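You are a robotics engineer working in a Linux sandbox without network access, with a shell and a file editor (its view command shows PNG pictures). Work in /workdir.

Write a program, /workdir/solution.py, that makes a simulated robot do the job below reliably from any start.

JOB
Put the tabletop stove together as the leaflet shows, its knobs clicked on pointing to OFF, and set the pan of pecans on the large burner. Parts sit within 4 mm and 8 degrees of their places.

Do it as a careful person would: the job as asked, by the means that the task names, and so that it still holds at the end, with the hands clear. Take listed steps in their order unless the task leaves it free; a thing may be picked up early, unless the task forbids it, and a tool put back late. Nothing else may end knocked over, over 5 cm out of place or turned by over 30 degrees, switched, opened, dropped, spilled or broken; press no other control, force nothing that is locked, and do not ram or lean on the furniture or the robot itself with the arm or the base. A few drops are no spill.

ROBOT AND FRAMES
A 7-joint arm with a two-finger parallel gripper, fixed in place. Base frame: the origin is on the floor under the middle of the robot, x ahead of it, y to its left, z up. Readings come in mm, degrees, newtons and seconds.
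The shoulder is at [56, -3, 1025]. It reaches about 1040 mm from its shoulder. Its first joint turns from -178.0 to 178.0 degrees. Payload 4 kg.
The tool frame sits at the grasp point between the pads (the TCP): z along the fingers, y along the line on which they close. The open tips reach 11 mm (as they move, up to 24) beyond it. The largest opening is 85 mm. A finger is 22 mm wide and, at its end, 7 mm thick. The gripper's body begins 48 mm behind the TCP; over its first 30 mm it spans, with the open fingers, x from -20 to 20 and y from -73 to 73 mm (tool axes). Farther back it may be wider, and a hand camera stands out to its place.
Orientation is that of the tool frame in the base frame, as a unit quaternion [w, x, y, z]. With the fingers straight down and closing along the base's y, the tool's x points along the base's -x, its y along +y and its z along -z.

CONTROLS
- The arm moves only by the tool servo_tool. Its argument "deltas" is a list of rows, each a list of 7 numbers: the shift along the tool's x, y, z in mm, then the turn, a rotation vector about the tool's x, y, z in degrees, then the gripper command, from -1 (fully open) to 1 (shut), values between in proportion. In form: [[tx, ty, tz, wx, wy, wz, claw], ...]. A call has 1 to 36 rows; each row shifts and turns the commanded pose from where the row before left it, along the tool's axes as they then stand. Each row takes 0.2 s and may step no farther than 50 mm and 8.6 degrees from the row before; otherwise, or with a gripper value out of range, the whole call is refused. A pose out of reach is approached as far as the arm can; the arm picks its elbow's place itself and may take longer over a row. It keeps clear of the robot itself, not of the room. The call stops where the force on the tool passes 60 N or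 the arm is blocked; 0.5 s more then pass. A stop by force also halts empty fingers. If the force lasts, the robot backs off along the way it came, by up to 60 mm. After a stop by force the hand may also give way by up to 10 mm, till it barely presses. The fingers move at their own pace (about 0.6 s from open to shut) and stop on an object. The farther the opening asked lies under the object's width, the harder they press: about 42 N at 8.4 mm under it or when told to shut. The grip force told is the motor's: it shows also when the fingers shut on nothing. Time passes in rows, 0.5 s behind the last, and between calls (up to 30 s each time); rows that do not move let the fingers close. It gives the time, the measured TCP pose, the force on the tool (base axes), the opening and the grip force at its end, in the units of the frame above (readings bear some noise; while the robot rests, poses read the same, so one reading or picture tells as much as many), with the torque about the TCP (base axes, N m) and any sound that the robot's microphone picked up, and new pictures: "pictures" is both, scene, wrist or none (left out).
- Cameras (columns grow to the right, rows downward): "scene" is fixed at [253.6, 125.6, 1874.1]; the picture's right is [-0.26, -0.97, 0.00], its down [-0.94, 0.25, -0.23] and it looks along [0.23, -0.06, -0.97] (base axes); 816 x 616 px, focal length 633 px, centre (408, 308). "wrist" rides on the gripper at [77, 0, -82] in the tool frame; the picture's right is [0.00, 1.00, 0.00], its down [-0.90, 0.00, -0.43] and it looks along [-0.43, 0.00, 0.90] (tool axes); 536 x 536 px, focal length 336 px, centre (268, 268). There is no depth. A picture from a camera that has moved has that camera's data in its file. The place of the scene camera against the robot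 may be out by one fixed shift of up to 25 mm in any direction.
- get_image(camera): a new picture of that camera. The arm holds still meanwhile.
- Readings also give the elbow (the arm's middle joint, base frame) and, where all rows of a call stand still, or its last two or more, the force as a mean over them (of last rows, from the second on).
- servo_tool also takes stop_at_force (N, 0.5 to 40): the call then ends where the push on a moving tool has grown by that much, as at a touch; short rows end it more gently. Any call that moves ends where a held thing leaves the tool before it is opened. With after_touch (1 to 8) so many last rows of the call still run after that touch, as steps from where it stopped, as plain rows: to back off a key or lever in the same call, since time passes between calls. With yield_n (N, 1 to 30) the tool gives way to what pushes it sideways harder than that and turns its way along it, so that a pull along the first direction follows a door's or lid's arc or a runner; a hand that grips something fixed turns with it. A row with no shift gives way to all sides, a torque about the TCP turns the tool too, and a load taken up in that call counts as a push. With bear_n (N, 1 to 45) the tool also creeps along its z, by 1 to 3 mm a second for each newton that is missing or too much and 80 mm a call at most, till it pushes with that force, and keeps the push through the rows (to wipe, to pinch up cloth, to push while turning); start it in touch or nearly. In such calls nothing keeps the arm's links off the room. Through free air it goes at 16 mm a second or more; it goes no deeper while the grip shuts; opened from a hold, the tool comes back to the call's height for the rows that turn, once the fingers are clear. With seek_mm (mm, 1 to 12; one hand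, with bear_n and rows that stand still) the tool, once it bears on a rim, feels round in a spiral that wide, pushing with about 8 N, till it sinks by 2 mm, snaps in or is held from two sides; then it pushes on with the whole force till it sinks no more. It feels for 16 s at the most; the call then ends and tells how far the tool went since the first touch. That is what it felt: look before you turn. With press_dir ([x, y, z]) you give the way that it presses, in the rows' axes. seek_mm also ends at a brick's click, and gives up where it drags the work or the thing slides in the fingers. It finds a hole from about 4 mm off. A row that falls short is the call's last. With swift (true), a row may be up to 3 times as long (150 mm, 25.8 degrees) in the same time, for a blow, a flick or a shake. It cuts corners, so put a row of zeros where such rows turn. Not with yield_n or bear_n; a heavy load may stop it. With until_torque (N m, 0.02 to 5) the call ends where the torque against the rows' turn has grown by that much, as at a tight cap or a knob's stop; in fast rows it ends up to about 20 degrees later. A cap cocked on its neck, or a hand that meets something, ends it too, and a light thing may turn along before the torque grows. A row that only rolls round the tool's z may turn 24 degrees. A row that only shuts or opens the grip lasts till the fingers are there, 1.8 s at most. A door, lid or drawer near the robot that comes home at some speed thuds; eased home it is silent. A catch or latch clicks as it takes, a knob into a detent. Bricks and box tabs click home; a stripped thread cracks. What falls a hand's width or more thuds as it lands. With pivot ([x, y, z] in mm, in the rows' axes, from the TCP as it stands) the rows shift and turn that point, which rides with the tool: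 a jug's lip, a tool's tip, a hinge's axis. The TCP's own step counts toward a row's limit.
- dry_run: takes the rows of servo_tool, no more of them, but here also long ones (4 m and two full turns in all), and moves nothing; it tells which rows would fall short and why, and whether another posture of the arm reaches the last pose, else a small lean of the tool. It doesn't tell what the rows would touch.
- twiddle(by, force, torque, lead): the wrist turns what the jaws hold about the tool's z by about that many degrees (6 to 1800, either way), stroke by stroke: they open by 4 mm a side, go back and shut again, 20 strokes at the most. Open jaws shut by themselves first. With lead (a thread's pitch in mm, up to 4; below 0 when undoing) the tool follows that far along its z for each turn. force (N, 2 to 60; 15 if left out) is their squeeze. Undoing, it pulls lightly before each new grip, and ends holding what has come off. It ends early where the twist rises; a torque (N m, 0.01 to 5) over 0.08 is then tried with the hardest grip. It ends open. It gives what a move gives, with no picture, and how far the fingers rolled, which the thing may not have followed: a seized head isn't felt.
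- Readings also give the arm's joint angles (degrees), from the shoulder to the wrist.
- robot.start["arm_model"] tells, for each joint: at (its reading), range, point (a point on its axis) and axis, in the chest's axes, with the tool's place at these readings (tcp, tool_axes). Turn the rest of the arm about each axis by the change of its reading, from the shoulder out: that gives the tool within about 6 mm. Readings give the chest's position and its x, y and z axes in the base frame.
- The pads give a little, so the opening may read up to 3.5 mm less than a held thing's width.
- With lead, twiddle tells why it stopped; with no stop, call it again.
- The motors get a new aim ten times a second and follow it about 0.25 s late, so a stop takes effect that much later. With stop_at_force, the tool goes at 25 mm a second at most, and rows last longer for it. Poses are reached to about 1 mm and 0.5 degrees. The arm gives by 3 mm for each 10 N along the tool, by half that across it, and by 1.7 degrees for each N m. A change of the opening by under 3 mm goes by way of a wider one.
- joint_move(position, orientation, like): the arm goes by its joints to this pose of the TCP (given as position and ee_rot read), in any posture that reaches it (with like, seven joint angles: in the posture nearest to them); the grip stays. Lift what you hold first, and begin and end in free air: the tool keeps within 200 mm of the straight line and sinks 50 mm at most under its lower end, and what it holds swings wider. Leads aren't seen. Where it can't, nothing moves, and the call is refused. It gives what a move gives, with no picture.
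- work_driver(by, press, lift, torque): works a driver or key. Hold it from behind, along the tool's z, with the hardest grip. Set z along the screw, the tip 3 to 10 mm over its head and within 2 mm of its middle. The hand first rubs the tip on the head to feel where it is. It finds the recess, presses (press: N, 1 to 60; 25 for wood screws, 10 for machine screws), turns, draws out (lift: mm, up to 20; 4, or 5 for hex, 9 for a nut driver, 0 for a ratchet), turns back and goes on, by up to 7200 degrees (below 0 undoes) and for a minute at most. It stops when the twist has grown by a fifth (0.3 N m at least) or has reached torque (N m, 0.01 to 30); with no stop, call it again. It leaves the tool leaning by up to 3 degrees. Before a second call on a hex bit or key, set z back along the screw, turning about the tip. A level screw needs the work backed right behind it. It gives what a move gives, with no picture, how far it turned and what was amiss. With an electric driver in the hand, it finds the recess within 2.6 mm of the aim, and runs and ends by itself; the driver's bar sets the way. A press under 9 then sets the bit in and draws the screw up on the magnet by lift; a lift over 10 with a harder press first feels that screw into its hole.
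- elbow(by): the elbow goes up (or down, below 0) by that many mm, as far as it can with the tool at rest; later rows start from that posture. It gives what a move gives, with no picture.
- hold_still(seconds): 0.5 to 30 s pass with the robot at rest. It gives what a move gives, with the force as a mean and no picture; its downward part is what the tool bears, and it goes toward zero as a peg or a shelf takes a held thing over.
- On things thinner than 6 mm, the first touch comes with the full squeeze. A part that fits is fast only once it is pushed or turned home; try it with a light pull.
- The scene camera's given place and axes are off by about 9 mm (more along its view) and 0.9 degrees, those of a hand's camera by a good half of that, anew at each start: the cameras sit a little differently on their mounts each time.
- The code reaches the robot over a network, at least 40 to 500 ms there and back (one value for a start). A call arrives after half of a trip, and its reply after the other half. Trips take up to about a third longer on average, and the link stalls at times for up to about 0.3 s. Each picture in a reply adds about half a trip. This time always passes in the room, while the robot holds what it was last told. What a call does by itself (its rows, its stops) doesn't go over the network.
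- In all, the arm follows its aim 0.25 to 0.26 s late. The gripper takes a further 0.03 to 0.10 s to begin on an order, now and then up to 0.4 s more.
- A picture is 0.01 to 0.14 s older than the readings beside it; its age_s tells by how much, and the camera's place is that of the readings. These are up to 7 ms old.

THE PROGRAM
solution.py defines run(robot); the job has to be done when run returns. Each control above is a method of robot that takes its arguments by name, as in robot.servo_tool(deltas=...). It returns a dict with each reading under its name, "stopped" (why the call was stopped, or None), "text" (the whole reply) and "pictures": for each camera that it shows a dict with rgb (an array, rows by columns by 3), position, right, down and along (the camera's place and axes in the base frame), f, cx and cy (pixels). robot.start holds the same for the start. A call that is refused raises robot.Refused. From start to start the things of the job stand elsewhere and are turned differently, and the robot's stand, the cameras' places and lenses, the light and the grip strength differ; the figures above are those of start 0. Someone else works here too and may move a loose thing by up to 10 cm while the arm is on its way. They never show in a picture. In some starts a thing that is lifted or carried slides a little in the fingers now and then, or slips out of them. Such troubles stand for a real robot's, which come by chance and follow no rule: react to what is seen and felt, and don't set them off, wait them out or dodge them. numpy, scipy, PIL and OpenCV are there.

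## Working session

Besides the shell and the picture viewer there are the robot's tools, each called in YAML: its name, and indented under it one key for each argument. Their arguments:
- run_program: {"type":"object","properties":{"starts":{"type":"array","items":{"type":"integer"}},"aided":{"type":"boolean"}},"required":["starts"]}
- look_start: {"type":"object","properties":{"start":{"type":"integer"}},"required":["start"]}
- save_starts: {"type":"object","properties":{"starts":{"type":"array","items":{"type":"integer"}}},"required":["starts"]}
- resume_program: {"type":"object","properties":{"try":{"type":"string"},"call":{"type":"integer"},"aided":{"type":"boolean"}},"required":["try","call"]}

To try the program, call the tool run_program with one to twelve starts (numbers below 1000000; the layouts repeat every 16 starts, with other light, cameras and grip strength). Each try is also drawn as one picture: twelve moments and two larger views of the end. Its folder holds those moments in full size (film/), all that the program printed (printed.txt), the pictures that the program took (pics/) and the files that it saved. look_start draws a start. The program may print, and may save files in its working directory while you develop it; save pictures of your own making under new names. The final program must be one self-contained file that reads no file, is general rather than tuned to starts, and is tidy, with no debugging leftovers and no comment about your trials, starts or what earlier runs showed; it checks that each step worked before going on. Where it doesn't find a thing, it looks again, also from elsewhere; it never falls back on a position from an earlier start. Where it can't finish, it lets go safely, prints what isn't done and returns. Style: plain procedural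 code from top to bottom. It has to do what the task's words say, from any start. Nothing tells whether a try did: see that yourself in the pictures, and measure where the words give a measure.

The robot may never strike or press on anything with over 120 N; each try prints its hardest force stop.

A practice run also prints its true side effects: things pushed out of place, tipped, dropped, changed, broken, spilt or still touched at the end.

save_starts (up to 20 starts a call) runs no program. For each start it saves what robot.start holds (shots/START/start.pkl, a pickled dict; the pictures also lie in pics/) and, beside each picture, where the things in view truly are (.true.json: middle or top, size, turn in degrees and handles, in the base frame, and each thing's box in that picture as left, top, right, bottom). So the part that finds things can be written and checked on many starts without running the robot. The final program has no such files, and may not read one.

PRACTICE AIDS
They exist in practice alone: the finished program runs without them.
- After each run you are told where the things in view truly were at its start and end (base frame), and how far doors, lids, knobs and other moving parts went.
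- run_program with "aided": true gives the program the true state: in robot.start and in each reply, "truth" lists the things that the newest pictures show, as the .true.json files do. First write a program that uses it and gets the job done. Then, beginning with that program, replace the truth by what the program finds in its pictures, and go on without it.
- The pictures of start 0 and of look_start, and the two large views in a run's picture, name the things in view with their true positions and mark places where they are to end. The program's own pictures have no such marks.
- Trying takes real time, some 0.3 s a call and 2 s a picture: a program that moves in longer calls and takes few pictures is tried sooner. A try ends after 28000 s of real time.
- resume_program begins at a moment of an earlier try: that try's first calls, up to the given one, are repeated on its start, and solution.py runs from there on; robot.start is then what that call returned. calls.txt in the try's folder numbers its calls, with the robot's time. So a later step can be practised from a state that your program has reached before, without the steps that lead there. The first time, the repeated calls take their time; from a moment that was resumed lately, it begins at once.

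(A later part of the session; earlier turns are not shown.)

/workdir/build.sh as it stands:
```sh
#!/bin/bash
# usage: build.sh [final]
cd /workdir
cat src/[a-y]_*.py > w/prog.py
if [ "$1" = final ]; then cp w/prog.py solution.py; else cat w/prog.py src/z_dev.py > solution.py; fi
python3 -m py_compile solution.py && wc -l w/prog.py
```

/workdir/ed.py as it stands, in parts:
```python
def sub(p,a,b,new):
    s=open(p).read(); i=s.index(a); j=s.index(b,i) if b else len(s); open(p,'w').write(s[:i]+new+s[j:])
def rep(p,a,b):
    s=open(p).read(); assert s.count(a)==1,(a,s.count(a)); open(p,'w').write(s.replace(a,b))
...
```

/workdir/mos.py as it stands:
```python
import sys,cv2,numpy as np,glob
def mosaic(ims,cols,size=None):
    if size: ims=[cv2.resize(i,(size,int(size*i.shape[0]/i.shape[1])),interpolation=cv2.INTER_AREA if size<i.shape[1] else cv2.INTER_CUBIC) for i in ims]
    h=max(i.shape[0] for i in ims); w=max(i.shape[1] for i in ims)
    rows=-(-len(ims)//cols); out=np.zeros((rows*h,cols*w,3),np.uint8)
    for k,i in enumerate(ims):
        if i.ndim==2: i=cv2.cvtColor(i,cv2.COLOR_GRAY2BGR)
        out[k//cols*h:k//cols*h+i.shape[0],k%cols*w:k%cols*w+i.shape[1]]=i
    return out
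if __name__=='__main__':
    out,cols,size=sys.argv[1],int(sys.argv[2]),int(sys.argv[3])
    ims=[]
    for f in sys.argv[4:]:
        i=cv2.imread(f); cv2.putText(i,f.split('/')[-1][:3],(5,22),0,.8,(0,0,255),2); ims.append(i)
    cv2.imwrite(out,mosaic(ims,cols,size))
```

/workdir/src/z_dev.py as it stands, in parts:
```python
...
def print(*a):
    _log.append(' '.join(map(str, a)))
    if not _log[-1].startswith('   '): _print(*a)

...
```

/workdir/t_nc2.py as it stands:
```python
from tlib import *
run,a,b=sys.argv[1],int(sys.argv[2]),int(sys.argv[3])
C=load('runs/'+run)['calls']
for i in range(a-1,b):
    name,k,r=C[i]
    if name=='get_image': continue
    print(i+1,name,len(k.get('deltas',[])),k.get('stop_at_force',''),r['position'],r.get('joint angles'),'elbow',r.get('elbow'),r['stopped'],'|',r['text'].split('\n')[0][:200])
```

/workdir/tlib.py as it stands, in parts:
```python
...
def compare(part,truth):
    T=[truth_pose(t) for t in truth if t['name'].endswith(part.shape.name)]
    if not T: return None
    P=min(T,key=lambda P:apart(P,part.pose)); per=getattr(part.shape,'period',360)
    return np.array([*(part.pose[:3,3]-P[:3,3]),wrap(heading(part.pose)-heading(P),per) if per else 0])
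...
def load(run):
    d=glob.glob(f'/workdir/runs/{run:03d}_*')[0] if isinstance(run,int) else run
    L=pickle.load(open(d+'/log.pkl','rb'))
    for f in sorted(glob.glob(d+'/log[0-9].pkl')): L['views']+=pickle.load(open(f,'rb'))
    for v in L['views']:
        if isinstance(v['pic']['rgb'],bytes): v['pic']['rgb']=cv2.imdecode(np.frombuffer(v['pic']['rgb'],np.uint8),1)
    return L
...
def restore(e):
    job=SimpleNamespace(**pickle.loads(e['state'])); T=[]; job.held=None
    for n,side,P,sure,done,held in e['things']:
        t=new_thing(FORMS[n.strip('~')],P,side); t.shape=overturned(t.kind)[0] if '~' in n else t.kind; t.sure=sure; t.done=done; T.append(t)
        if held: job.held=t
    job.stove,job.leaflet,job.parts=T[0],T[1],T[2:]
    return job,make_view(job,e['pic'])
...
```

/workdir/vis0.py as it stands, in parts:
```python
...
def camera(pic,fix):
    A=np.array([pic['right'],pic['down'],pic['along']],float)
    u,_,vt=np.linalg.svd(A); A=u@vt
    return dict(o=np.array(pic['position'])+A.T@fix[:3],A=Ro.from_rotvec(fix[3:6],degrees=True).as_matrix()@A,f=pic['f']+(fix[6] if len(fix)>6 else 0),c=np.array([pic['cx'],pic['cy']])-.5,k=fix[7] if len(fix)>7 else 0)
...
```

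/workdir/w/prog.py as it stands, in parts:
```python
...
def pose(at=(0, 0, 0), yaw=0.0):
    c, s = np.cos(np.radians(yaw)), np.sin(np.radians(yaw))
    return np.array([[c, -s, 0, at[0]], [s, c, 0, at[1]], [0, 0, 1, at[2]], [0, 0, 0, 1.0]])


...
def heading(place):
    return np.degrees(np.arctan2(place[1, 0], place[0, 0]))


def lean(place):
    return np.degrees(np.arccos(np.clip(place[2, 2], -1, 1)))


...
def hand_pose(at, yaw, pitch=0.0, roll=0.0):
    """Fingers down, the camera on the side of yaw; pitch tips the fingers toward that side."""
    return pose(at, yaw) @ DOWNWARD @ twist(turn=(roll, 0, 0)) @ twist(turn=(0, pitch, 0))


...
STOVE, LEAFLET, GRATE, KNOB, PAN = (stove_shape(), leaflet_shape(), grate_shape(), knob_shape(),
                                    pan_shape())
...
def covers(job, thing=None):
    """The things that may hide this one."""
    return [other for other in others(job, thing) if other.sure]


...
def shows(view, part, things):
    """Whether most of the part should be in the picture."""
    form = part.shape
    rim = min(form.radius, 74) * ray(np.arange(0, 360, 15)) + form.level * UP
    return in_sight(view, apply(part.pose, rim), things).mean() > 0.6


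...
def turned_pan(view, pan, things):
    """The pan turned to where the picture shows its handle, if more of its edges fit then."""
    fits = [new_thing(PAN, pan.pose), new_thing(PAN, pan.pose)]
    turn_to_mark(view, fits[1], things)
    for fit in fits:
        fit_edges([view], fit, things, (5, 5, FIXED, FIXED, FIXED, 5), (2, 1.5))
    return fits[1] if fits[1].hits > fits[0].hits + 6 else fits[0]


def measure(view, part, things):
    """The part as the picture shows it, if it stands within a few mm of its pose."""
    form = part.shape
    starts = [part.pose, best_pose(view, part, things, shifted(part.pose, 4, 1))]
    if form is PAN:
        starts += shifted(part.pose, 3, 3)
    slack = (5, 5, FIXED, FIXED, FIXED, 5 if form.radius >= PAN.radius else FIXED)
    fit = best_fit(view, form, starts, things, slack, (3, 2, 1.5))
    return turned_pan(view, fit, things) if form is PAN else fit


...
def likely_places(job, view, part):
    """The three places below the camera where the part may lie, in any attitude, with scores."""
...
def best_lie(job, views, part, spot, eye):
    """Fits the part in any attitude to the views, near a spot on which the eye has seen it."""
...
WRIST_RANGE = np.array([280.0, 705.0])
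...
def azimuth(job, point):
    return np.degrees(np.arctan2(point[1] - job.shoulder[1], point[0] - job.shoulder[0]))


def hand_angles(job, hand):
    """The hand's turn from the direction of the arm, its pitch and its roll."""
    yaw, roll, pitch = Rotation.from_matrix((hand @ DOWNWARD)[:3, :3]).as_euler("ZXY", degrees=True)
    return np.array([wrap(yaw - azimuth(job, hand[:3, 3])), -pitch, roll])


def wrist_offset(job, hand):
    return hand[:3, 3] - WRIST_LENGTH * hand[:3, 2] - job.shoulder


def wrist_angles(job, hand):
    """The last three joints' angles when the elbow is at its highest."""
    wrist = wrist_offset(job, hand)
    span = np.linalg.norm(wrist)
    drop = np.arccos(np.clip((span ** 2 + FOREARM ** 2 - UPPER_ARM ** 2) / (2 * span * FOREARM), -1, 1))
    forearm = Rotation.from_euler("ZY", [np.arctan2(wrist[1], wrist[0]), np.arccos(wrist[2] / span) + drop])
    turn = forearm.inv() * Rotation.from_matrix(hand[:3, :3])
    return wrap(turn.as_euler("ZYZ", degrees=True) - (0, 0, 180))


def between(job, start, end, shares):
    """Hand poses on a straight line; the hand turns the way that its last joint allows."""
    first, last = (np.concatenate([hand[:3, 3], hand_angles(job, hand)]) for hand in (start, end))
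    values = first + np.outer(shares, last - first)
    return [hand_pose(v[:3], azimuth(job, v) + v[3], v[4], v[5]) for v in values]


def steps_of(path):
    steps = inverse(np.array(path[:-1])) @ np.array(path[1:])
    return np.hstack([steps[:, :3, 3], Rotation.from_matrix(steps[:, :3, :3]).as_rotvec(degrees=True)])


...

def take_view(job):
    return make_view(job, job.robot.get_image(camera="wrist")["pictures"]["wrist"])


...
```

```bash
cd /workdir && python3 t_nc2.py 025_start237 88 106 | cut -c1-330; python3 - <<'E'
from tlib import *
C=load('runs/025_start237')['calls']
for i in (90,102,103):
    print(i+1,C[i][0],C[i][2]['text'][:900])
    print()
E
```

```text
89 servo_tool 7  [752.7, -28.5, 903.2] [0.2, 62.5, 16.5, 29.1, -16.9, 88.6, -113.1] elbow [434.4, -3.5, 1216.8] None | t: 317.4
90 servo_tool 27  [765.0, -25.4, 902.6] [-5.1, 74.5, 10.2, 1.8, -17.5, 105.0, -80.4] elbow [466.8, -42.1, 1135.1] None | t: 320.4
91 servo_tool 3  [764.5, -25.4, 910.2] [-5.3, 74.2, 10.0, 1.3, -17.6, 105.6, -80.5] elbow [461.0, -45.9, 1138.0] None | t: 321.7
92 servo_tool 19  [563.6, -24.5, 1065.9] [4.3, 14.1, 9.4, 89.3, -3.3, 59.0, 3.1] elbow [163.6, 5.2, 1431.6] None | t: 326.1
94 servo_tool 19  [804.7, -10.7, 1005.7] [1.2, 53.1, 8.3, 32.8, -7.5, 76.6, 2.6] elbow [395.4, 2.5, 1274.6] None | t: 330.9
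96 servo_tool 25  [753.0, 9.6, 875.7] [1.0, 62.7, -2.3, 33.5, 4.1, 82.6, 116.9] elbow [432.7, 1.2, 1219.3] None | t: 339.8
98 servo_tool 25  [733.8, -9.5, 876.4] [2.5, 62.7, 13.5, 33.5, -12.0, 87.0, 4.2] elbow [434.6, 10.6, 1216.2] None | t: 345.7
100 servo_tool 25  [752.7, -28.1, 876.1] [4.4, 63.7, 31.0, 34.2, -29.9, 85.4, -108.2] elbow [435.9, 24.1, 1208.6] None | t: 351.6
102 servo_tool 21  [771.8, -23.1, 873.4] [1.9, 76.3, 34.9, 2.6, -27.4, 102.7, -101.0] elbow [469.0, 6.4, 1119.8] None | t: 359.3
103 servo_tool 7  [769.7, -23.3, 891.6] [1.6, 75.2, 36.0, 1.5, -28.5, 104.3, -101.1] elbow [469.8, 5.2, 1130.4] None | t: 361.1
104 servo_tool 21  [563.9, -23.7, 1065.5] [14.1, 14.5, 22.0, 89.7, -7.4, 59.2, 6.7] elbow [164.8, 17.0, 1431.1] None | t: 365.9
106 servo_tool 19  [804.9, -10.8, 1005.1] [3.9, 53.2, 18.0, 33.4, -15.9, 76.9, 5.4] elbow [397.3, 17.8, 1274.9] None | t: 370.7
91 servo_tool t: 321.7
position: [764.5, -25.4, 910.2]
ee_rot: [-0.046, 0.741, -0.668, -0.046]
contact_force: [-0.4, -0.5, 0.2]
wrist_torque: [-0.03, 0.02, -0.02]
opening: 38.4
grasp_force: 0.0
joint angles: [-5.3, 74.2, 10.0, 1.3, -17.6, 105.6, -80.5]
elbow: [461.0, -45.9, 1138.0]
joints allow a turn about the tool's z of: [90.0, -250.0]
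chest position: [-0.0, -0.0, 1024.6]
chest axes: [[1.0, 0.0, 0.0], [0.0, 1.0, 0.0], [0.0, 0.0, 1.0]]

103 servo_tool t: 361.1
position: [769.7, -23.3, 891.6]
ee_rot: [-0.044, -0.627, 0.777, -0.043]
contact_force: [-0.6, 0.1, 0.4]
wrist_torque: [0.01, 0.02, 0.02]
opening: 37.8
grasp_force: 0.0
joint angles: [1.6, 75.2, 36.0, 1.5, -28.5, 104.3, -101.1]
elbow: [469.8, 5.2, 1130.4]
out of reach, approached as far as the arm can: row 4 (row 4: joint 4 at its end (1 is at the shoulder); short by 10.0 mm and 0.0 degrees)
joints allow a turn about the tool's z of: [70.0, -270.0]
chest position: [-0.0, -0.0, 1024.6]
chest axes: [[1.0, 0.0, 0.0], [0.0, 1.0, 0.0], [0.0, 0.0, 1.0]]

104 servo_tool t: 365.9
position: [563.9, -23.7, 1065.5]
ee_rot: [0.005, 0.988, -0.022, 0.156]
contact_force: [-0.3, -1.4, -0.6]
wrist_torque: [-0.02, -0.03, 0.01]
opening: 85.2
grasp_force: 0.0
joint angles: [14.1, 14.5, 22.0, 89.7, -7.4, 59.2, 6.7]
elbow: [164.8, 17.0, 1431.1]
joints allow a turn about the tool's z of: [230.0, -180.0]
chest position: [-0.0, -0.0, 1024.6]
chest axes: [[1.0, 0.0, 0.0], [0.0, 1.0, 0.0], [0.0, 0.0, 1.0]]
```

```bash
cd /workdir && cat ed.py && cat tlib.py && cat show.py && grep -v '^   ' runs/025_start226/dev.txt | cut -c1-200 && tail -32 runs/025_start226/dev.txt | cut -c1-220
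```

```text
def sub(p,a,b,new):
    s=open(p).read(); i=s.index(a); j=s.index(b,i) if b else len(s); open(p,'w').write(s[:i]+new+s[j:])
def rep(p,a,b):
    s=open(p).read(); assert s.count(a)==1,(a,s.count(a)); open(p,'w').write(s.replace(a,b))
A,B,C,D,E,Z=['/workdir/src/'+n+'.py' for n in 'a_shapes b_see c_find d_move e_job z_dev'.split()]
import sys,pickle,time,numpy as np,cv2
sys.path.insert(0,'/workdir/w')
from prog import *
from mos import mosaic
np.set_printoptions(precision=2,suppress=True,linewidth=200)
def newjob():
    job=SimpleNamespace(mount=np.eye(4),calibrated=False,wood_warmth=None,held=None,table=None,opening=85)
    job.stove=new_thing(STOVE); job.leaflet=new_thing(LEAFLET)
    job.parts=[new_thing(f,None,s) for f,s in STEPS]
    return job
def logview(job,l):
    q=l['ee_rot']; job.hand=pose(l['position']); job.hand[:3,:3]=Rotation.from_quat([q[1],q[2],q[3],q[0]]).as_matrix(); job.opening=l['opening']
    return make_view(job,l['pic'])
def draw(view,things,s=2,crop=None,extra=None):
    im=cv2.resize(np.clip(view.rgb,0,255).astype(np.uint8)[...,::-1],None,fx=s,fy=s,interpolation=cv2.INTER_CUBIC)
    allp=[]
    for t in things:
        if t.pose is None: continue
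        if t.shape.edges is None: P=skin(t.shape.solids,10)
        else:
            P=visible_edges(view,t,[o for o in things if o.pose is not None])[0]
            if t.shape is STOVE: P=np.vstack([P,STOVE.rim[:,:3]])
        if len(P)==0: continue
        uv=project(view,apply(t.pose,P)); 
        if crop is t: allp=uv
        for q in uv:
            if abs(q).max()<2000: cv2.circle(im,tuple(int(v) for v in((q+.5)*s-.5)*8),7,(0,0,255),-1,cv2.LINE_AA,3)
    if crop is not None and len(allp):
        lo=np.clip(allp.min(0)-20,0,535)*s; hi=np.clip(allp.max(0)+20,0,535)*s
        im=im[int(lo[1]):int(hi[1]),int(lo[0]):int(hi[0])]
    return im

def calib(job,L,n):
    V=[logview(job,l) for l in L[:n]]
    x=[x for x in L[0]['truth'] if 'tabletop' in x['name']][0]
    job.stove.pose=pose((*x['centre'][:2],806),x['yaw']+90); job.stove.sure=True
    ms=(4,4,4,.5,.5,.5)
    fit_edges(V,job.stove,[],(10,10,10,1e-3,1e-3,2),(10,6),edges=np.vstack([STOVE.rim,STOVE.edges]),mount_slack=ms)
    fit_edges(V,job.stove,[],(10,10,10,1e-3,1e-3,2),(4,2,1.5),mount_slack=ms)
    job.mount=inverse(V[0].given)@V[0].camera; job.calibrated=True; job.table=job.stove.pose[2,3]-66
def truth_pose(t):
    n=t['name']; c=np.array(t['centre'],float); y=t['yaw']
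    if 'pan' in n: c=c-57.5*ray(y)
    if 'base' in n: y-=90
    if 'knob' in n or 'tabletop' in n: y+=90
    return pose((c[0],c[1],t['foot_top_z'][0]+(66 if 'tabletop' in n else 0)),y)
def compare(part,truth):
    T=[truth_pose(t) for t in truth if t['name'].endswith(part.shape.name)]
    if not T: return None
    P=min(T,key=lambda P:apart(P,part.pose)); per=getattr(part.shape,'period',360)
    return np.array([*(part.pose[:3,3]-P[:3,3]),wrap(heading(part.pose)-heading(P),per) if per else 0])
import glob
def load(run):
    d=glob.glob(f'/workdir/runs/{run:03d}_*')[0] if isinstance(run,int) else run
    L=pickle.load(open(d+'/log.pkl','rb'))
    for f in sorted(glob.glob(d+'/log[0-9].pkl')): L['views']+=pickle.load(open(f,'rb'))
    for v in L['views']:
        if isinstance(v['pic']['rgb'],bytes): v['pic']['rgb']=cv2.imdecode(np.frombuffer(v['pic']['rgb'],np.uint8),1)
    return L
FORMS={f.name:f for f in [STOVE,LEAFLET]+[f for f,_ in STEPS]}
def restore(e):
    job=SimpleNamespace(**pickle.loads(e['state'])); T=[]; job.held=None
    for n,side,P,sure,done,held in e['things']:
        t=new_thing(FORMS[n.strip('~')],P,side); t.shape=overturned(t.kind)[0] if '~' in n else t.kind; t.sure=sure; t.done=done; T.append(t)
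        if held: job.held=t
    job.stove,job.leaflet,job.parts=T[0],T[1],T[2:]
    return job,make_view(job,e['pic'])
def blurred(e,s,rng=np.random.default_rng(0)):
    if not s: return e
    lin=(np.asarray(e['pic']['rgb'],np.float32)/255)**2.2
    out=cv2.GaussianBlur(lin,(0,0),s)**(1/2.2)*255+rng.normal(0,1.0,lin.shape)
    return dict(e,pic=dict(e['pic'],rgb=np.clip(out.round(),0,255).astype(np.uint8)))
def drop(k):
    s=pickle.load(open(f'/workdir/w/drop{k:03d}.pkl','rb'))
    for v in s['views']: v['pic']['rgb']=cv2.imdecode(np.frombuffer(v['pic']['rgb'],np.uint8),1)
    return s
NDROP=len(glob.glob('/workdir/w/drop???.pkl'))
from tlib import *
# show.py rundir cols size idx...
L=load('/workdir/runs/'+sys.argv[1])['views']; ims=[]
for i in map(int,sys.argv[4:]):
    job,v=restore(L[i]); im=draw(v,others(job),2 if int(sys.argv[3])>540 else 1); cv2.putText(im,f"{i} {L[i]['caller'][:2]}",(4,16),0,.5,(0,255,0)); ims.append(im)
cv2.imwrite('w/o.png',mosaic(ims,int(sys.argv[2]),int(sys.argv[3])))
DROP near large burner base v 11 pitch 21 at [481. 396. 741.] [([484.0, 388.0, 759.0], 22)]
Again: dropped.
Again: the small burner base is not between the fingers.
DROP edge grate v 58 pitch 5 at [391. 239. 807.] [([620.0, 377.0, 769.0], 0), ([395.0, 246.0, 801.0], 26)]
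Again: dropped.
DROP flip knob v 86 pitch 73 at [ 381. -268.  741.] [([480.0, 430.0, 752.0], 0), ([399.0, -229.0, 752.0], 0)]
Again: dropped.
DROP stove pan v 105 pitch 0 at [329. -12. 807.] [([319.0, -55.0, 907.0], 15)]
Again: dropped.
Stopped: the pan was not found.
Not in place: pan
calls 419 views 152 sim time 1592.0 cpu 556
   [300 t=914 v99] stands_at True sc 0.71 knob
   [305 t=927 v100] measure_held True sc 0.79 slide [-1.1 -0.3  0.  -0.5 -0.2 -0.1] op 37.9
   [307 t=934] ! stopped in row 18: the force on the tool changed by as much as was asked; the commanded pose now lies on the row's line, as far along as the tool got snap [529.2, 107.8, 837.7] 37.9 [-0.4, -1.8, -0.5]
   [307 t=934 v100] lower 0.5 True off [-0.1 -0.4  0.5 -0.2  0.1 -0.2] snap
   [310 t=938 v101] sits_at True sc 0.87 [-0.  -0.7  1.1 -0.6 -0.1 -0. ] knob
   [317 t=955 v104] stands_at True sc 0.73 pan
DROP stove pan v 105 pitch 0 at [329. -12. 807.] [([319.0, -55.0, 907.0], 15)]
Again: dropped.
   [327 t=984 v106] stove_near sc 0.53 [420.4  21.2 806.5] h172.4 l0.0
   [327 t=984 v106] review [420.8  21.3 806.5] h172.3 l0.0 [1, 1, 1, 1, 1, 1, 1, 1, 1, 1, 0]
   [345 t=1042 v115] search pan [330.2 -12.7 740.5] h0.0 l0.0
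   [347 t=1049 v116] likely_places [(1.9, [335.0, -10.0, 848.0]), (1.7, [305.0, 17.0, 848.0]), (1.7, [410.0, -61.0, 848.0])]
   [353 t=1098 v119] best_lie pan spot [335.2  -9.8 847.5] -> None sc 0.00 hits 0
   [355 t=1117 v120] likely_places [(1.6, [336.0, -94.0, 848.0]), (1.5, [207.0, -73.0, 782.0]), (1.5, [369.0, -82.0, 848.0])]
   [361 t=1167 v123] best_lie pan spot [305.2  17.2 847.5] -> [327.8  -5.3 858.6] h-158.4 l18.4 sc 0.35 hits 242
   [363 t=1188 v124] likely_places [(2.0, [404.0, 139.0, 848.0]), (1.7, [389.0, 97.0, 848.0]), (1.5, [326.0, -2.0, 848.0])]
   [369 t=1237 v127] best_lie pan spot [404.5 139.1 847.5] -> None sc 0.00 hits 0
   [371 t=1255 v128] likely_places [(1.3, [509.0, -49.0, 848.0]), (1.2, [599.0, -139.0, 782.0]), (1.1, [614.0, -46.0, 782.0])]
   [377 t=1295 v131] best_lie pan spot [410.2 -60.8 847.5] -> None sc 0.00 hits 0
   [379 t=1317 v132] likely_places [(1.6, [790.0, 191.0, 782.0]), (1.5, [790.0, 329.0, 782.0]), (1.4, [661.0, 152.0, 782.0])]
   [385 t=1360 v135] best_lie pan spot [389.5  97.1 847.5] -> None sc 0.00 hits 0
   [387 t=1379 v136] likely_places [(1.5, [331.0, -496.0, 782.0]), (1.3, [442.0, -496.0, 782.0]), (1.2, [388.0, -496.0, 782.0])]
   [394 t=1416 v139] best_lie pan spot [790.4 191.5 781.5] -> [800.5 197.  773.9] h-76.3 l26.3 sc 0.20 hits 123
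   [396 t=1431 v140] likely_places [(1.0, [349.0, 282.0, 782.0]), (0.9, [394.0, 267.0, 782.0]), (0.9, [430.0, 264.0, 782.0])]
   [402 t=1469 v143] best_lie pan spot [336.4 -93.8 847.5] -> [ 326.5 -106.5  836.9] h43.5 l24.6 sc 0.19 hits 136
   [404 t=1487 v144] likely_places [(1.4, [536.0, -496.0, 782.0]), (1.3, [692.0, -499.0, 782.0]), (1.3, [734.0, -502.0, 782.0])]
   [410 t=1527 v147] best_lie pan spot [207.4 -72.8 781.5] -> None sc 0.00 hits 0
   [413 t=1551 v148] likely_places [(1.9, [799.0, 309.0, 782.0]), (1.9, [793.0, 471.0, 782.0]), (1.7, [754.0, 459.0, 782.0])]
   [419 t=1592 v151] best_lie pan spot [798.9 309.4 781.5] -> None sc 0.00 hits 0
Stopped: the pan was not found.
Not in place: pan
calls 419 views 152 sim time 1592.0 cpu 556
```

```bash
cd /workdir && grep -n -B12 -A3 'pan has been moved' runs/025_start229/dev.txt | cut -c1-220; grep DROP runs/025_start229/dev.txt
```

```text
89-   [255 t=807 v81] stands_at True sc 0.86 grate
90-   [255 t=807 v81] stands_at True sc 0.77 grate
91-   [255 t=807 v81] stands_at True sc 0.82 knob
92-   [255 t=807 v81] review [ 464.5 -124.5  806.1] h0.6 l0.0 [1, 1, 1, 1, 1, 1, 1, 1, 1, 0, 0]
93-   [263 t=837 v85] best_lie knob spot [ 355.2 -630.1  752.1] -> [ 355.6 -629.7  739.8] h0.1 l0.7 sc 0.81 hits 274
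94-   [265 t=848 v86] plan_grasp knob [ 355.4 -629.5  739.8] h-97.0 l0.0 pick [-32.3  10.   -0. ] room 100 strain 4 | place [36.9 10.  -0. ] room 16 strain 4
95-   [270 t=861 v88] stands_at True sc 0.75 knob
96-   [275 t=874 v89] measure_held True sc 0.78 slide [ 1.7  0.1  1.5  0.2  0.  -0.6] op 38.1
97-   [277 t=882] ! stopped in row 19: the force on the tool changed by as much as was asked; the commanded pose now lies on the row's line, as far along as the tool got snap [364.7, -225.7, 836.9] 38.1 [0.7, -0.9, 0.4]
98-   [277 t=882 v89] lower 0.0 True off [ 0.1 -0.1  0.   0.2 -0.1 -0. ] snap
99-   [280 t=887 v90] sits_at True sc 0.88 [ 0.1 -0.2  1.1  0.6  0.2  0. ] knob
100-   [282 t=894 v91] plan_grasp pan [ 732.  -192.3  740.1] h17.1 l0.0 pick [-37.5  -0.    5.5] room 19 strain 3 | place [-2.6  0.   5.5] room 100 strain 2
101:Again: the pan has been moved.
102-   [287 t=907 v93] stove_near sc 0.82 [ 464.5 -124.6  806.1] h0.6 l0.0
103-   [287 t=907 v93] stands_at True sc 0.86 grate
104-   [287 t=907 v93] stands_at True sc 0.78 grate
105-   [287 t=907 v93] stands_at True sc 0.95 knob
106-   [287 t=907 v93] stands_at True sc 0.88 knob
107-   [287 t=907 v93] review [ 464.5 -124.5  806.1] h0.6 l0.0 [1, 1, 1, 1, 1, 1, 1, 1, 1, 1, 0]
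108-   [289 t=914 v94] plan_grasp pan [ 732.2 -192.4  740.1] h17.1 l0.0 pick [-37.5  -0.    5.5] room 20 strain 3 | place [-2.6  0.   5.5] room 100 strain 2
109:Again: the pan has been moved.
110-   [294 t=928 v96] stove_near sc 0.84 [ 464.7 -124.5  806.1] h0.6 l0.0
111-   [294 t=928 v96] stands_at True sc 0.87 grate
112-   [294 t=928 v96] stands_at True sc 0.79 grate
DROP flip large burner cap v 39 pitch 73 at [446. 238. 740.] [([422.0, 284.0, 747.0], 180)]
```

```bash
cd /workdir && python3 show.py 025_start229 3 536 91 92 94 95 97 98 && cp w/o.png w/o1.png && python3 show.py 025_start226 3 536 105 116 117 118 119 122 && python3 - <<'E'
from tlib import *
L=load('runs/025_start229')['views']
for i in (91,92,94,95,97,98):
    if i>=len(L): break
    job,v=restore(L[i]); pan=job.parts[-1]
    print(i,L[i]['caller'][:2],pan.pose[:3,3],heading(pan.pose),compare(pan,L[i]['truth']))
    s=measure(v,pan,covers(job,pan)); print('   ->',s.score,s.hits,s.pose[:3,3],heading(s.pose),shows(v,pan,covers(job,pan)))
E
```

```text
91 ['look', 'look_down_on'] [ 732.12 -192.16  740.14] 17.111882882744627 [0.11 0.66 0.14 0.11]
   -> 0.8142857142857143 114.0 [ 731.99 -192.34  740.14] 17.15578975447976 True
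92 ['pick', 'g'] [ 731.99 -192.34  740.14] 17.112323057443056 [-0.03  0.47  0.14  0.11]
   -> 0.6944444444444444 100.0 [ 732.12 -192.18  740.14] 70.64746981696763 True
94 ['look', 'look_down_on'] [ 732.12 -192.18  740.14] 70.64746981696763 [ 0.1   0.64  0.14 53.65]
   -> 0.9642857142857143 135.0 [ 732.15 -192.43  740.14] 17.11999829498337 True
95 ['pick', 'g'] [ 732.15 -192.43  740.14] 17.122348752874966 [0.14 0.38 0.14 0.12]
   -> 0.6736111111111112 97.0 [ 732.15 -192.19  740.14] 70.55927332997595 True
97 ['look', 'look_down_on'] [ 732.15 -192.19  740.14] 70.55927332997595 [ 0.14  0.62  0.14 53.56]
   -> 0.9014084507042254 128.0 [ 732.01 -192.12  740.14] 17.132700465946375 True
98 ['pick', 'g'] [ 732.01 -192.12  740.14] 17.092225049805496 [-0.    0.69  0.14  0.09]
   -> 0.8166666666666667 98.0 [ 732.1  -191.99  740.14] 17.09222504979225 True
```

View /workdir/w/o1.png

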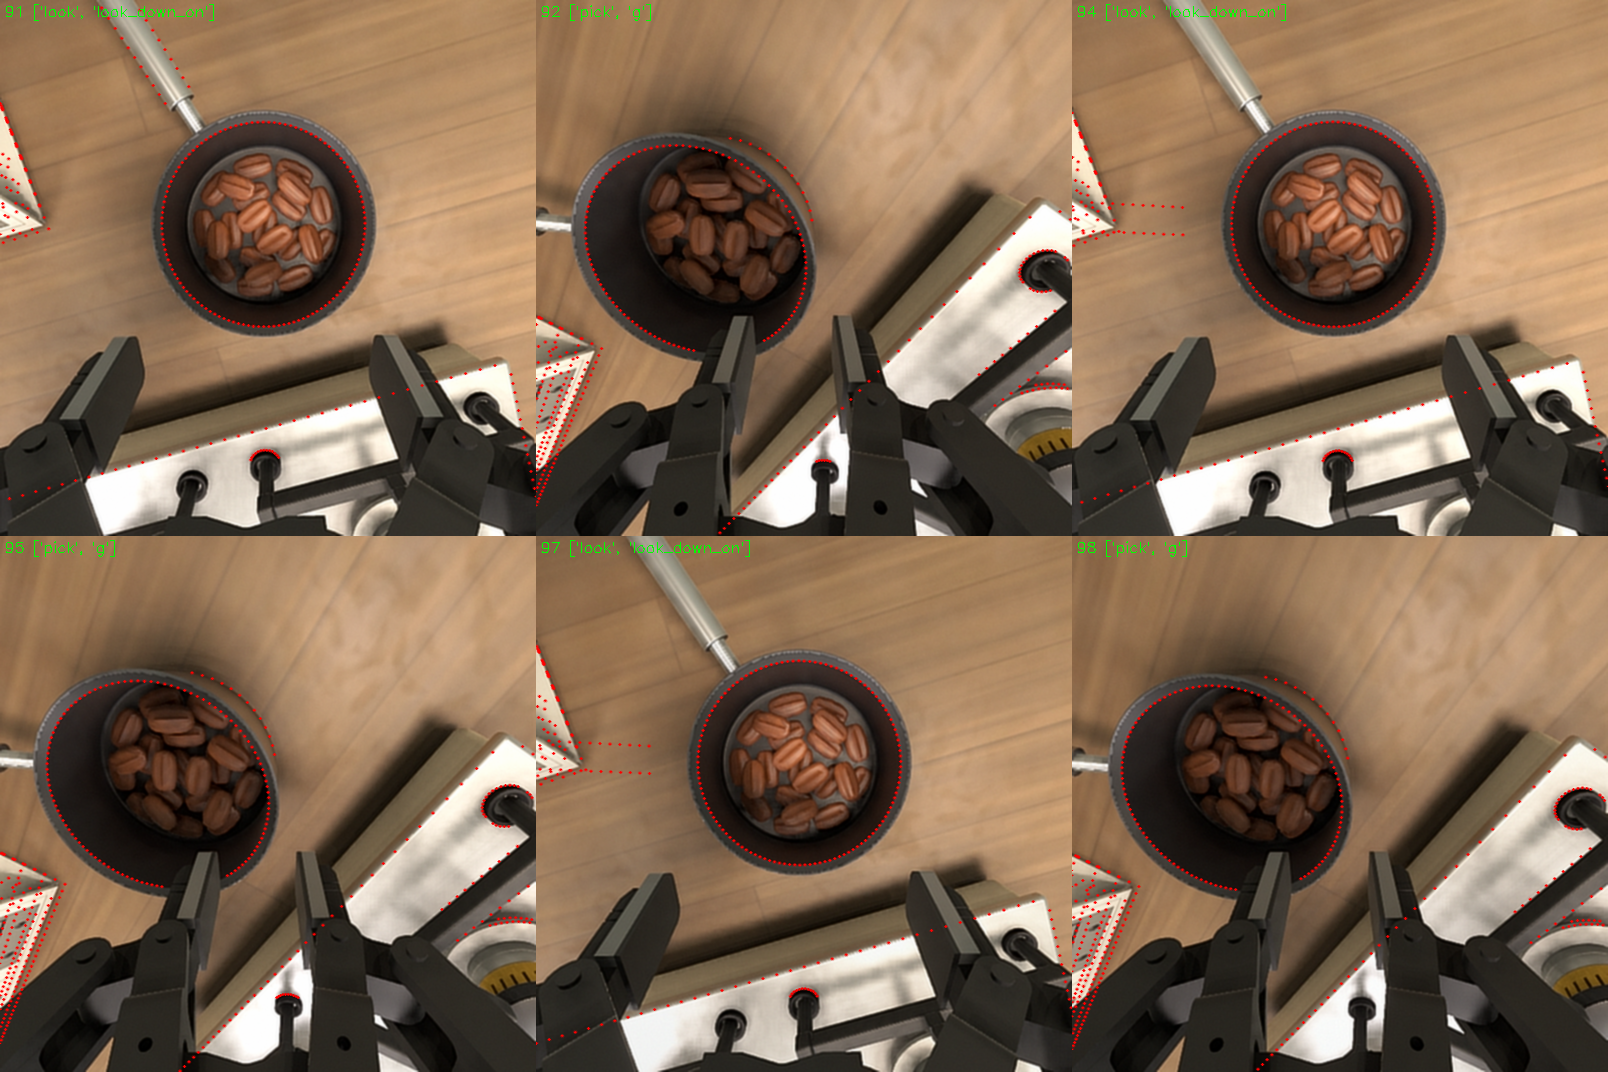

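View /workdir/w/o.png

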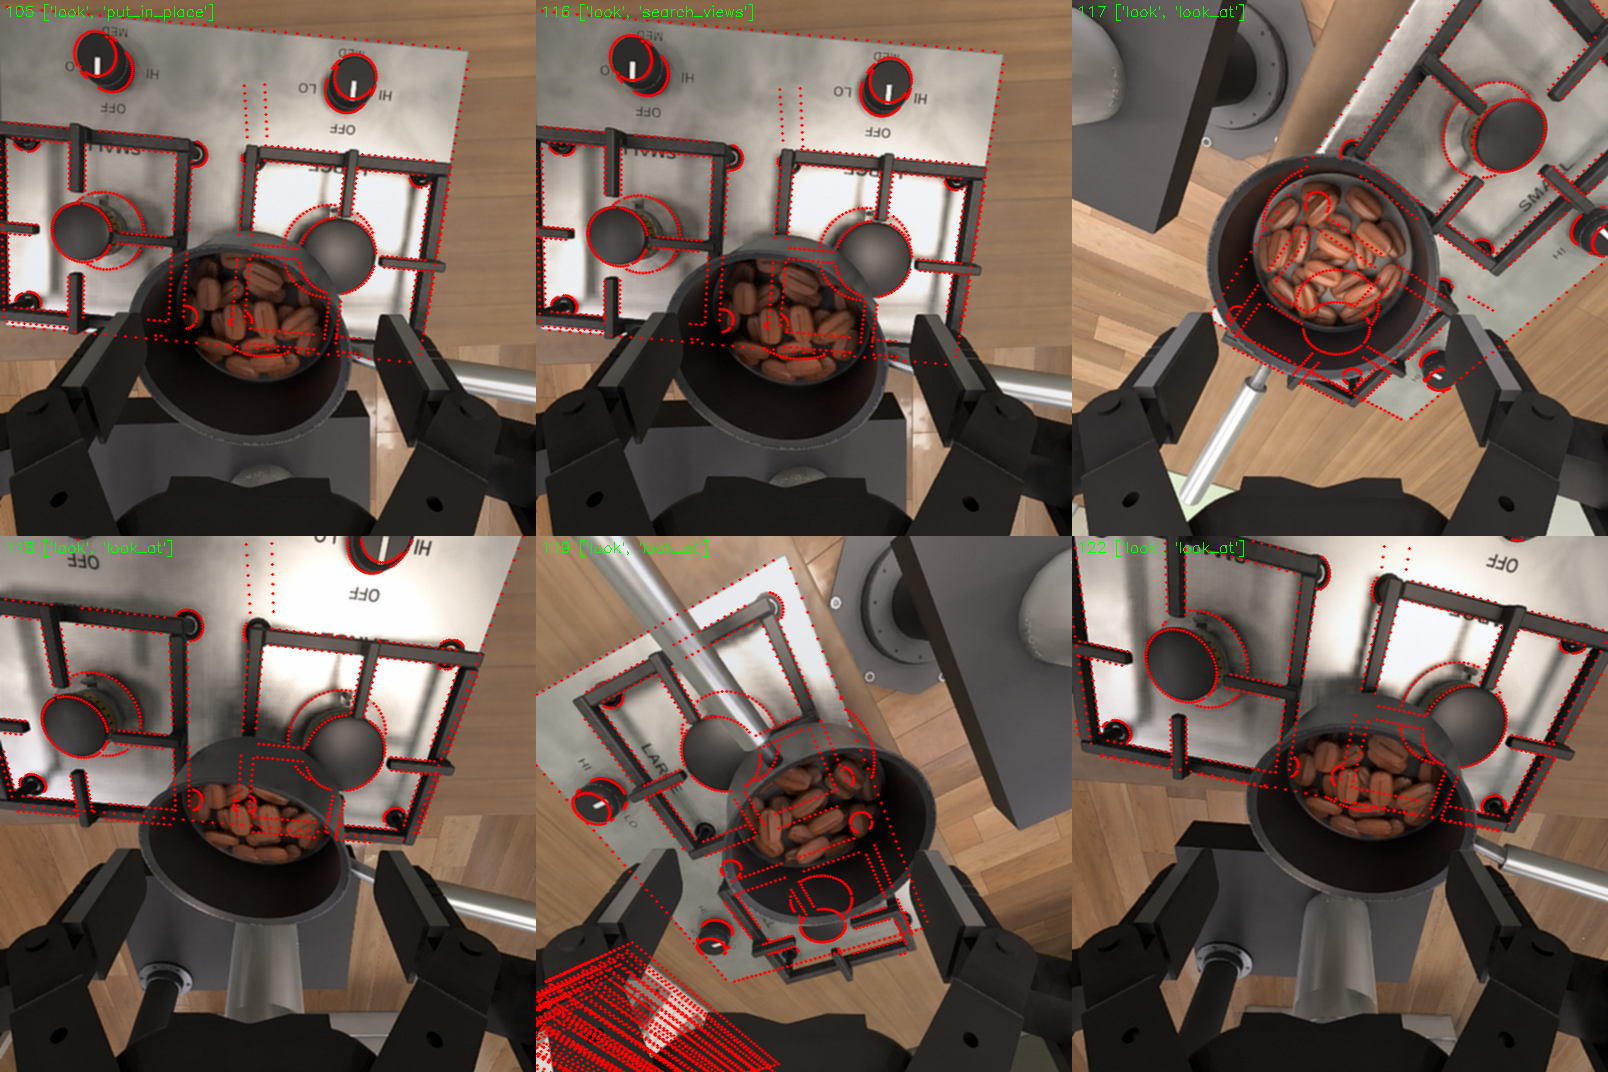

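```bash
cd /workdir && cp -r src src_bak3 && python3 - <<'E'
from ed import *
rep(C,"    return turned_pan(view, fit, things) if form is PAN else fit\n","    return turned_pan(view, fit, things) if form is PAN and not part.sure else fit\n")
rep(C,"fits[0].hits + 6","fits[0].hits + 10")
sub(D,"def between(job","def steps_of",'''def within_reach(job, hand, span_range):
    """The hand pose, shifted toward the shoulder or away from it till the wrist is in this range."""
    wrist = wrist_offset(job, hand)
    limits = np.sqrt(np.maximum(np.square(span_range) - wrist[2] ** 2, 200 ** 2))
    span = np.hypot(*wrist[:2])
    return pose(wrist * (1, 1, 0) * (np.clip(span, *limits) / span - 1)) @ hand


def between(job, start, end, shares):
    """Hand poses on a line, which bends in where the wrist would get out of reach.
    The hand turns the way that its last joint allows."""
    first, last = (np.concatenate([hand[:3, 3], hand_angles(job, hand)]) for hand in (start, end))
    reach = max(WRIST_RANGE[1], *(np.linalg.norm(wrist_offset(job, hand)) for hand in (start, end)))
    return [within_reach(job, hand_pose(v[:3], azimuth(job, v) + v[3], v[4], v[5]), (0, reach))
            for v in first + np.outer(shares, last - first)]


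''')
sub(D,"    wrist = wrist_offset(job, hand)\n    limits = np.sqrt(np.maximum(WRIST_RANGE","def take_view",'''    return within_reach(job, hand, WRIST_RANGE)


''')
E
./build.sh; cat > t_pan5.py <<'E'
from tlib import *
L=load('runs/025_start226')['views']
print([t for t in L[116]['truth'] if 'pan' in t['name']])
job,v0=restore(L[116]); pan=job.parts[-1]
for i in (116,120,124):
    job,v=restore(L[i]); pan=job.parts[-1]
    t=time.time(); print(i,likely_places(job,v,pan),time.time()-t)
job,v0=restore(L[116]); pan=job.parts[-1]
views=[restore(L[i])[1] for i in (117,118,119)]
for spot in ([335.2,-9.8,847.5],[330,-5,890]):
    t=time.time(); f=best_lie(job,views,pan,np.array(spot),v0.camera[:3,3]); print(f.score,f.hits,None if f.pose is None else (f.pose[:3,3],heading(f.pose),lean(f.pose)),time.time()-t)
print(v0.camera[:3,3])
E
python3 t_pan5.py
```

```text
1603 w/prog.py
[{'name': 'pecan pan', 'centre': [319.0, -55.0, 907.0], 'size': [257.0, 142.0, 82.0], 'yaw': -92.0, 'tilt': 15, 'foot_top_z': [832.0, 981.0], 'handles': [[312.0, -122.0, 942.0]]}]
116 [(np.float64(1.9385191202163696), array([335.2 ,  -9.78, 847.54])), (np.float64(1.7463855743408203), array([305.2 ,  17.22, 847.54])), (np.float64(1.729903221130371), array([410.2 , -60.78, 847.54]))] 33.73031234741211
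120 [(np.float64(1.6435469388961792), array([336.4 , -93.8 , 847.54])), (np.float64(1.5480961799621582), array([207.4 , -72.8 , 781.54])), (np.float64(1.5215985774993896), array([369.4 , -81.8 , 847.54]))] 23.802254676818848
124 [(np.float64(1.9577702283859253), array([404.46, 139.1 , 847.54])), (np.float64(1.6776039600372314), array([389.46,  97.1 , 847.54])), (np.float64(1.5100129842758179), array([326.46,  -1.9 , 847.54]))] 23.243517637252808
0.0 0 None 9.45609188079834
0.5901162790697675 406.0 (array([327.77,  -5.44, 857.93]), np.float64(179.69023519423627), np.float64(14.420041284958439)) 9.179567575454712
[ 401.2   -21.78 1112.9 ]
```

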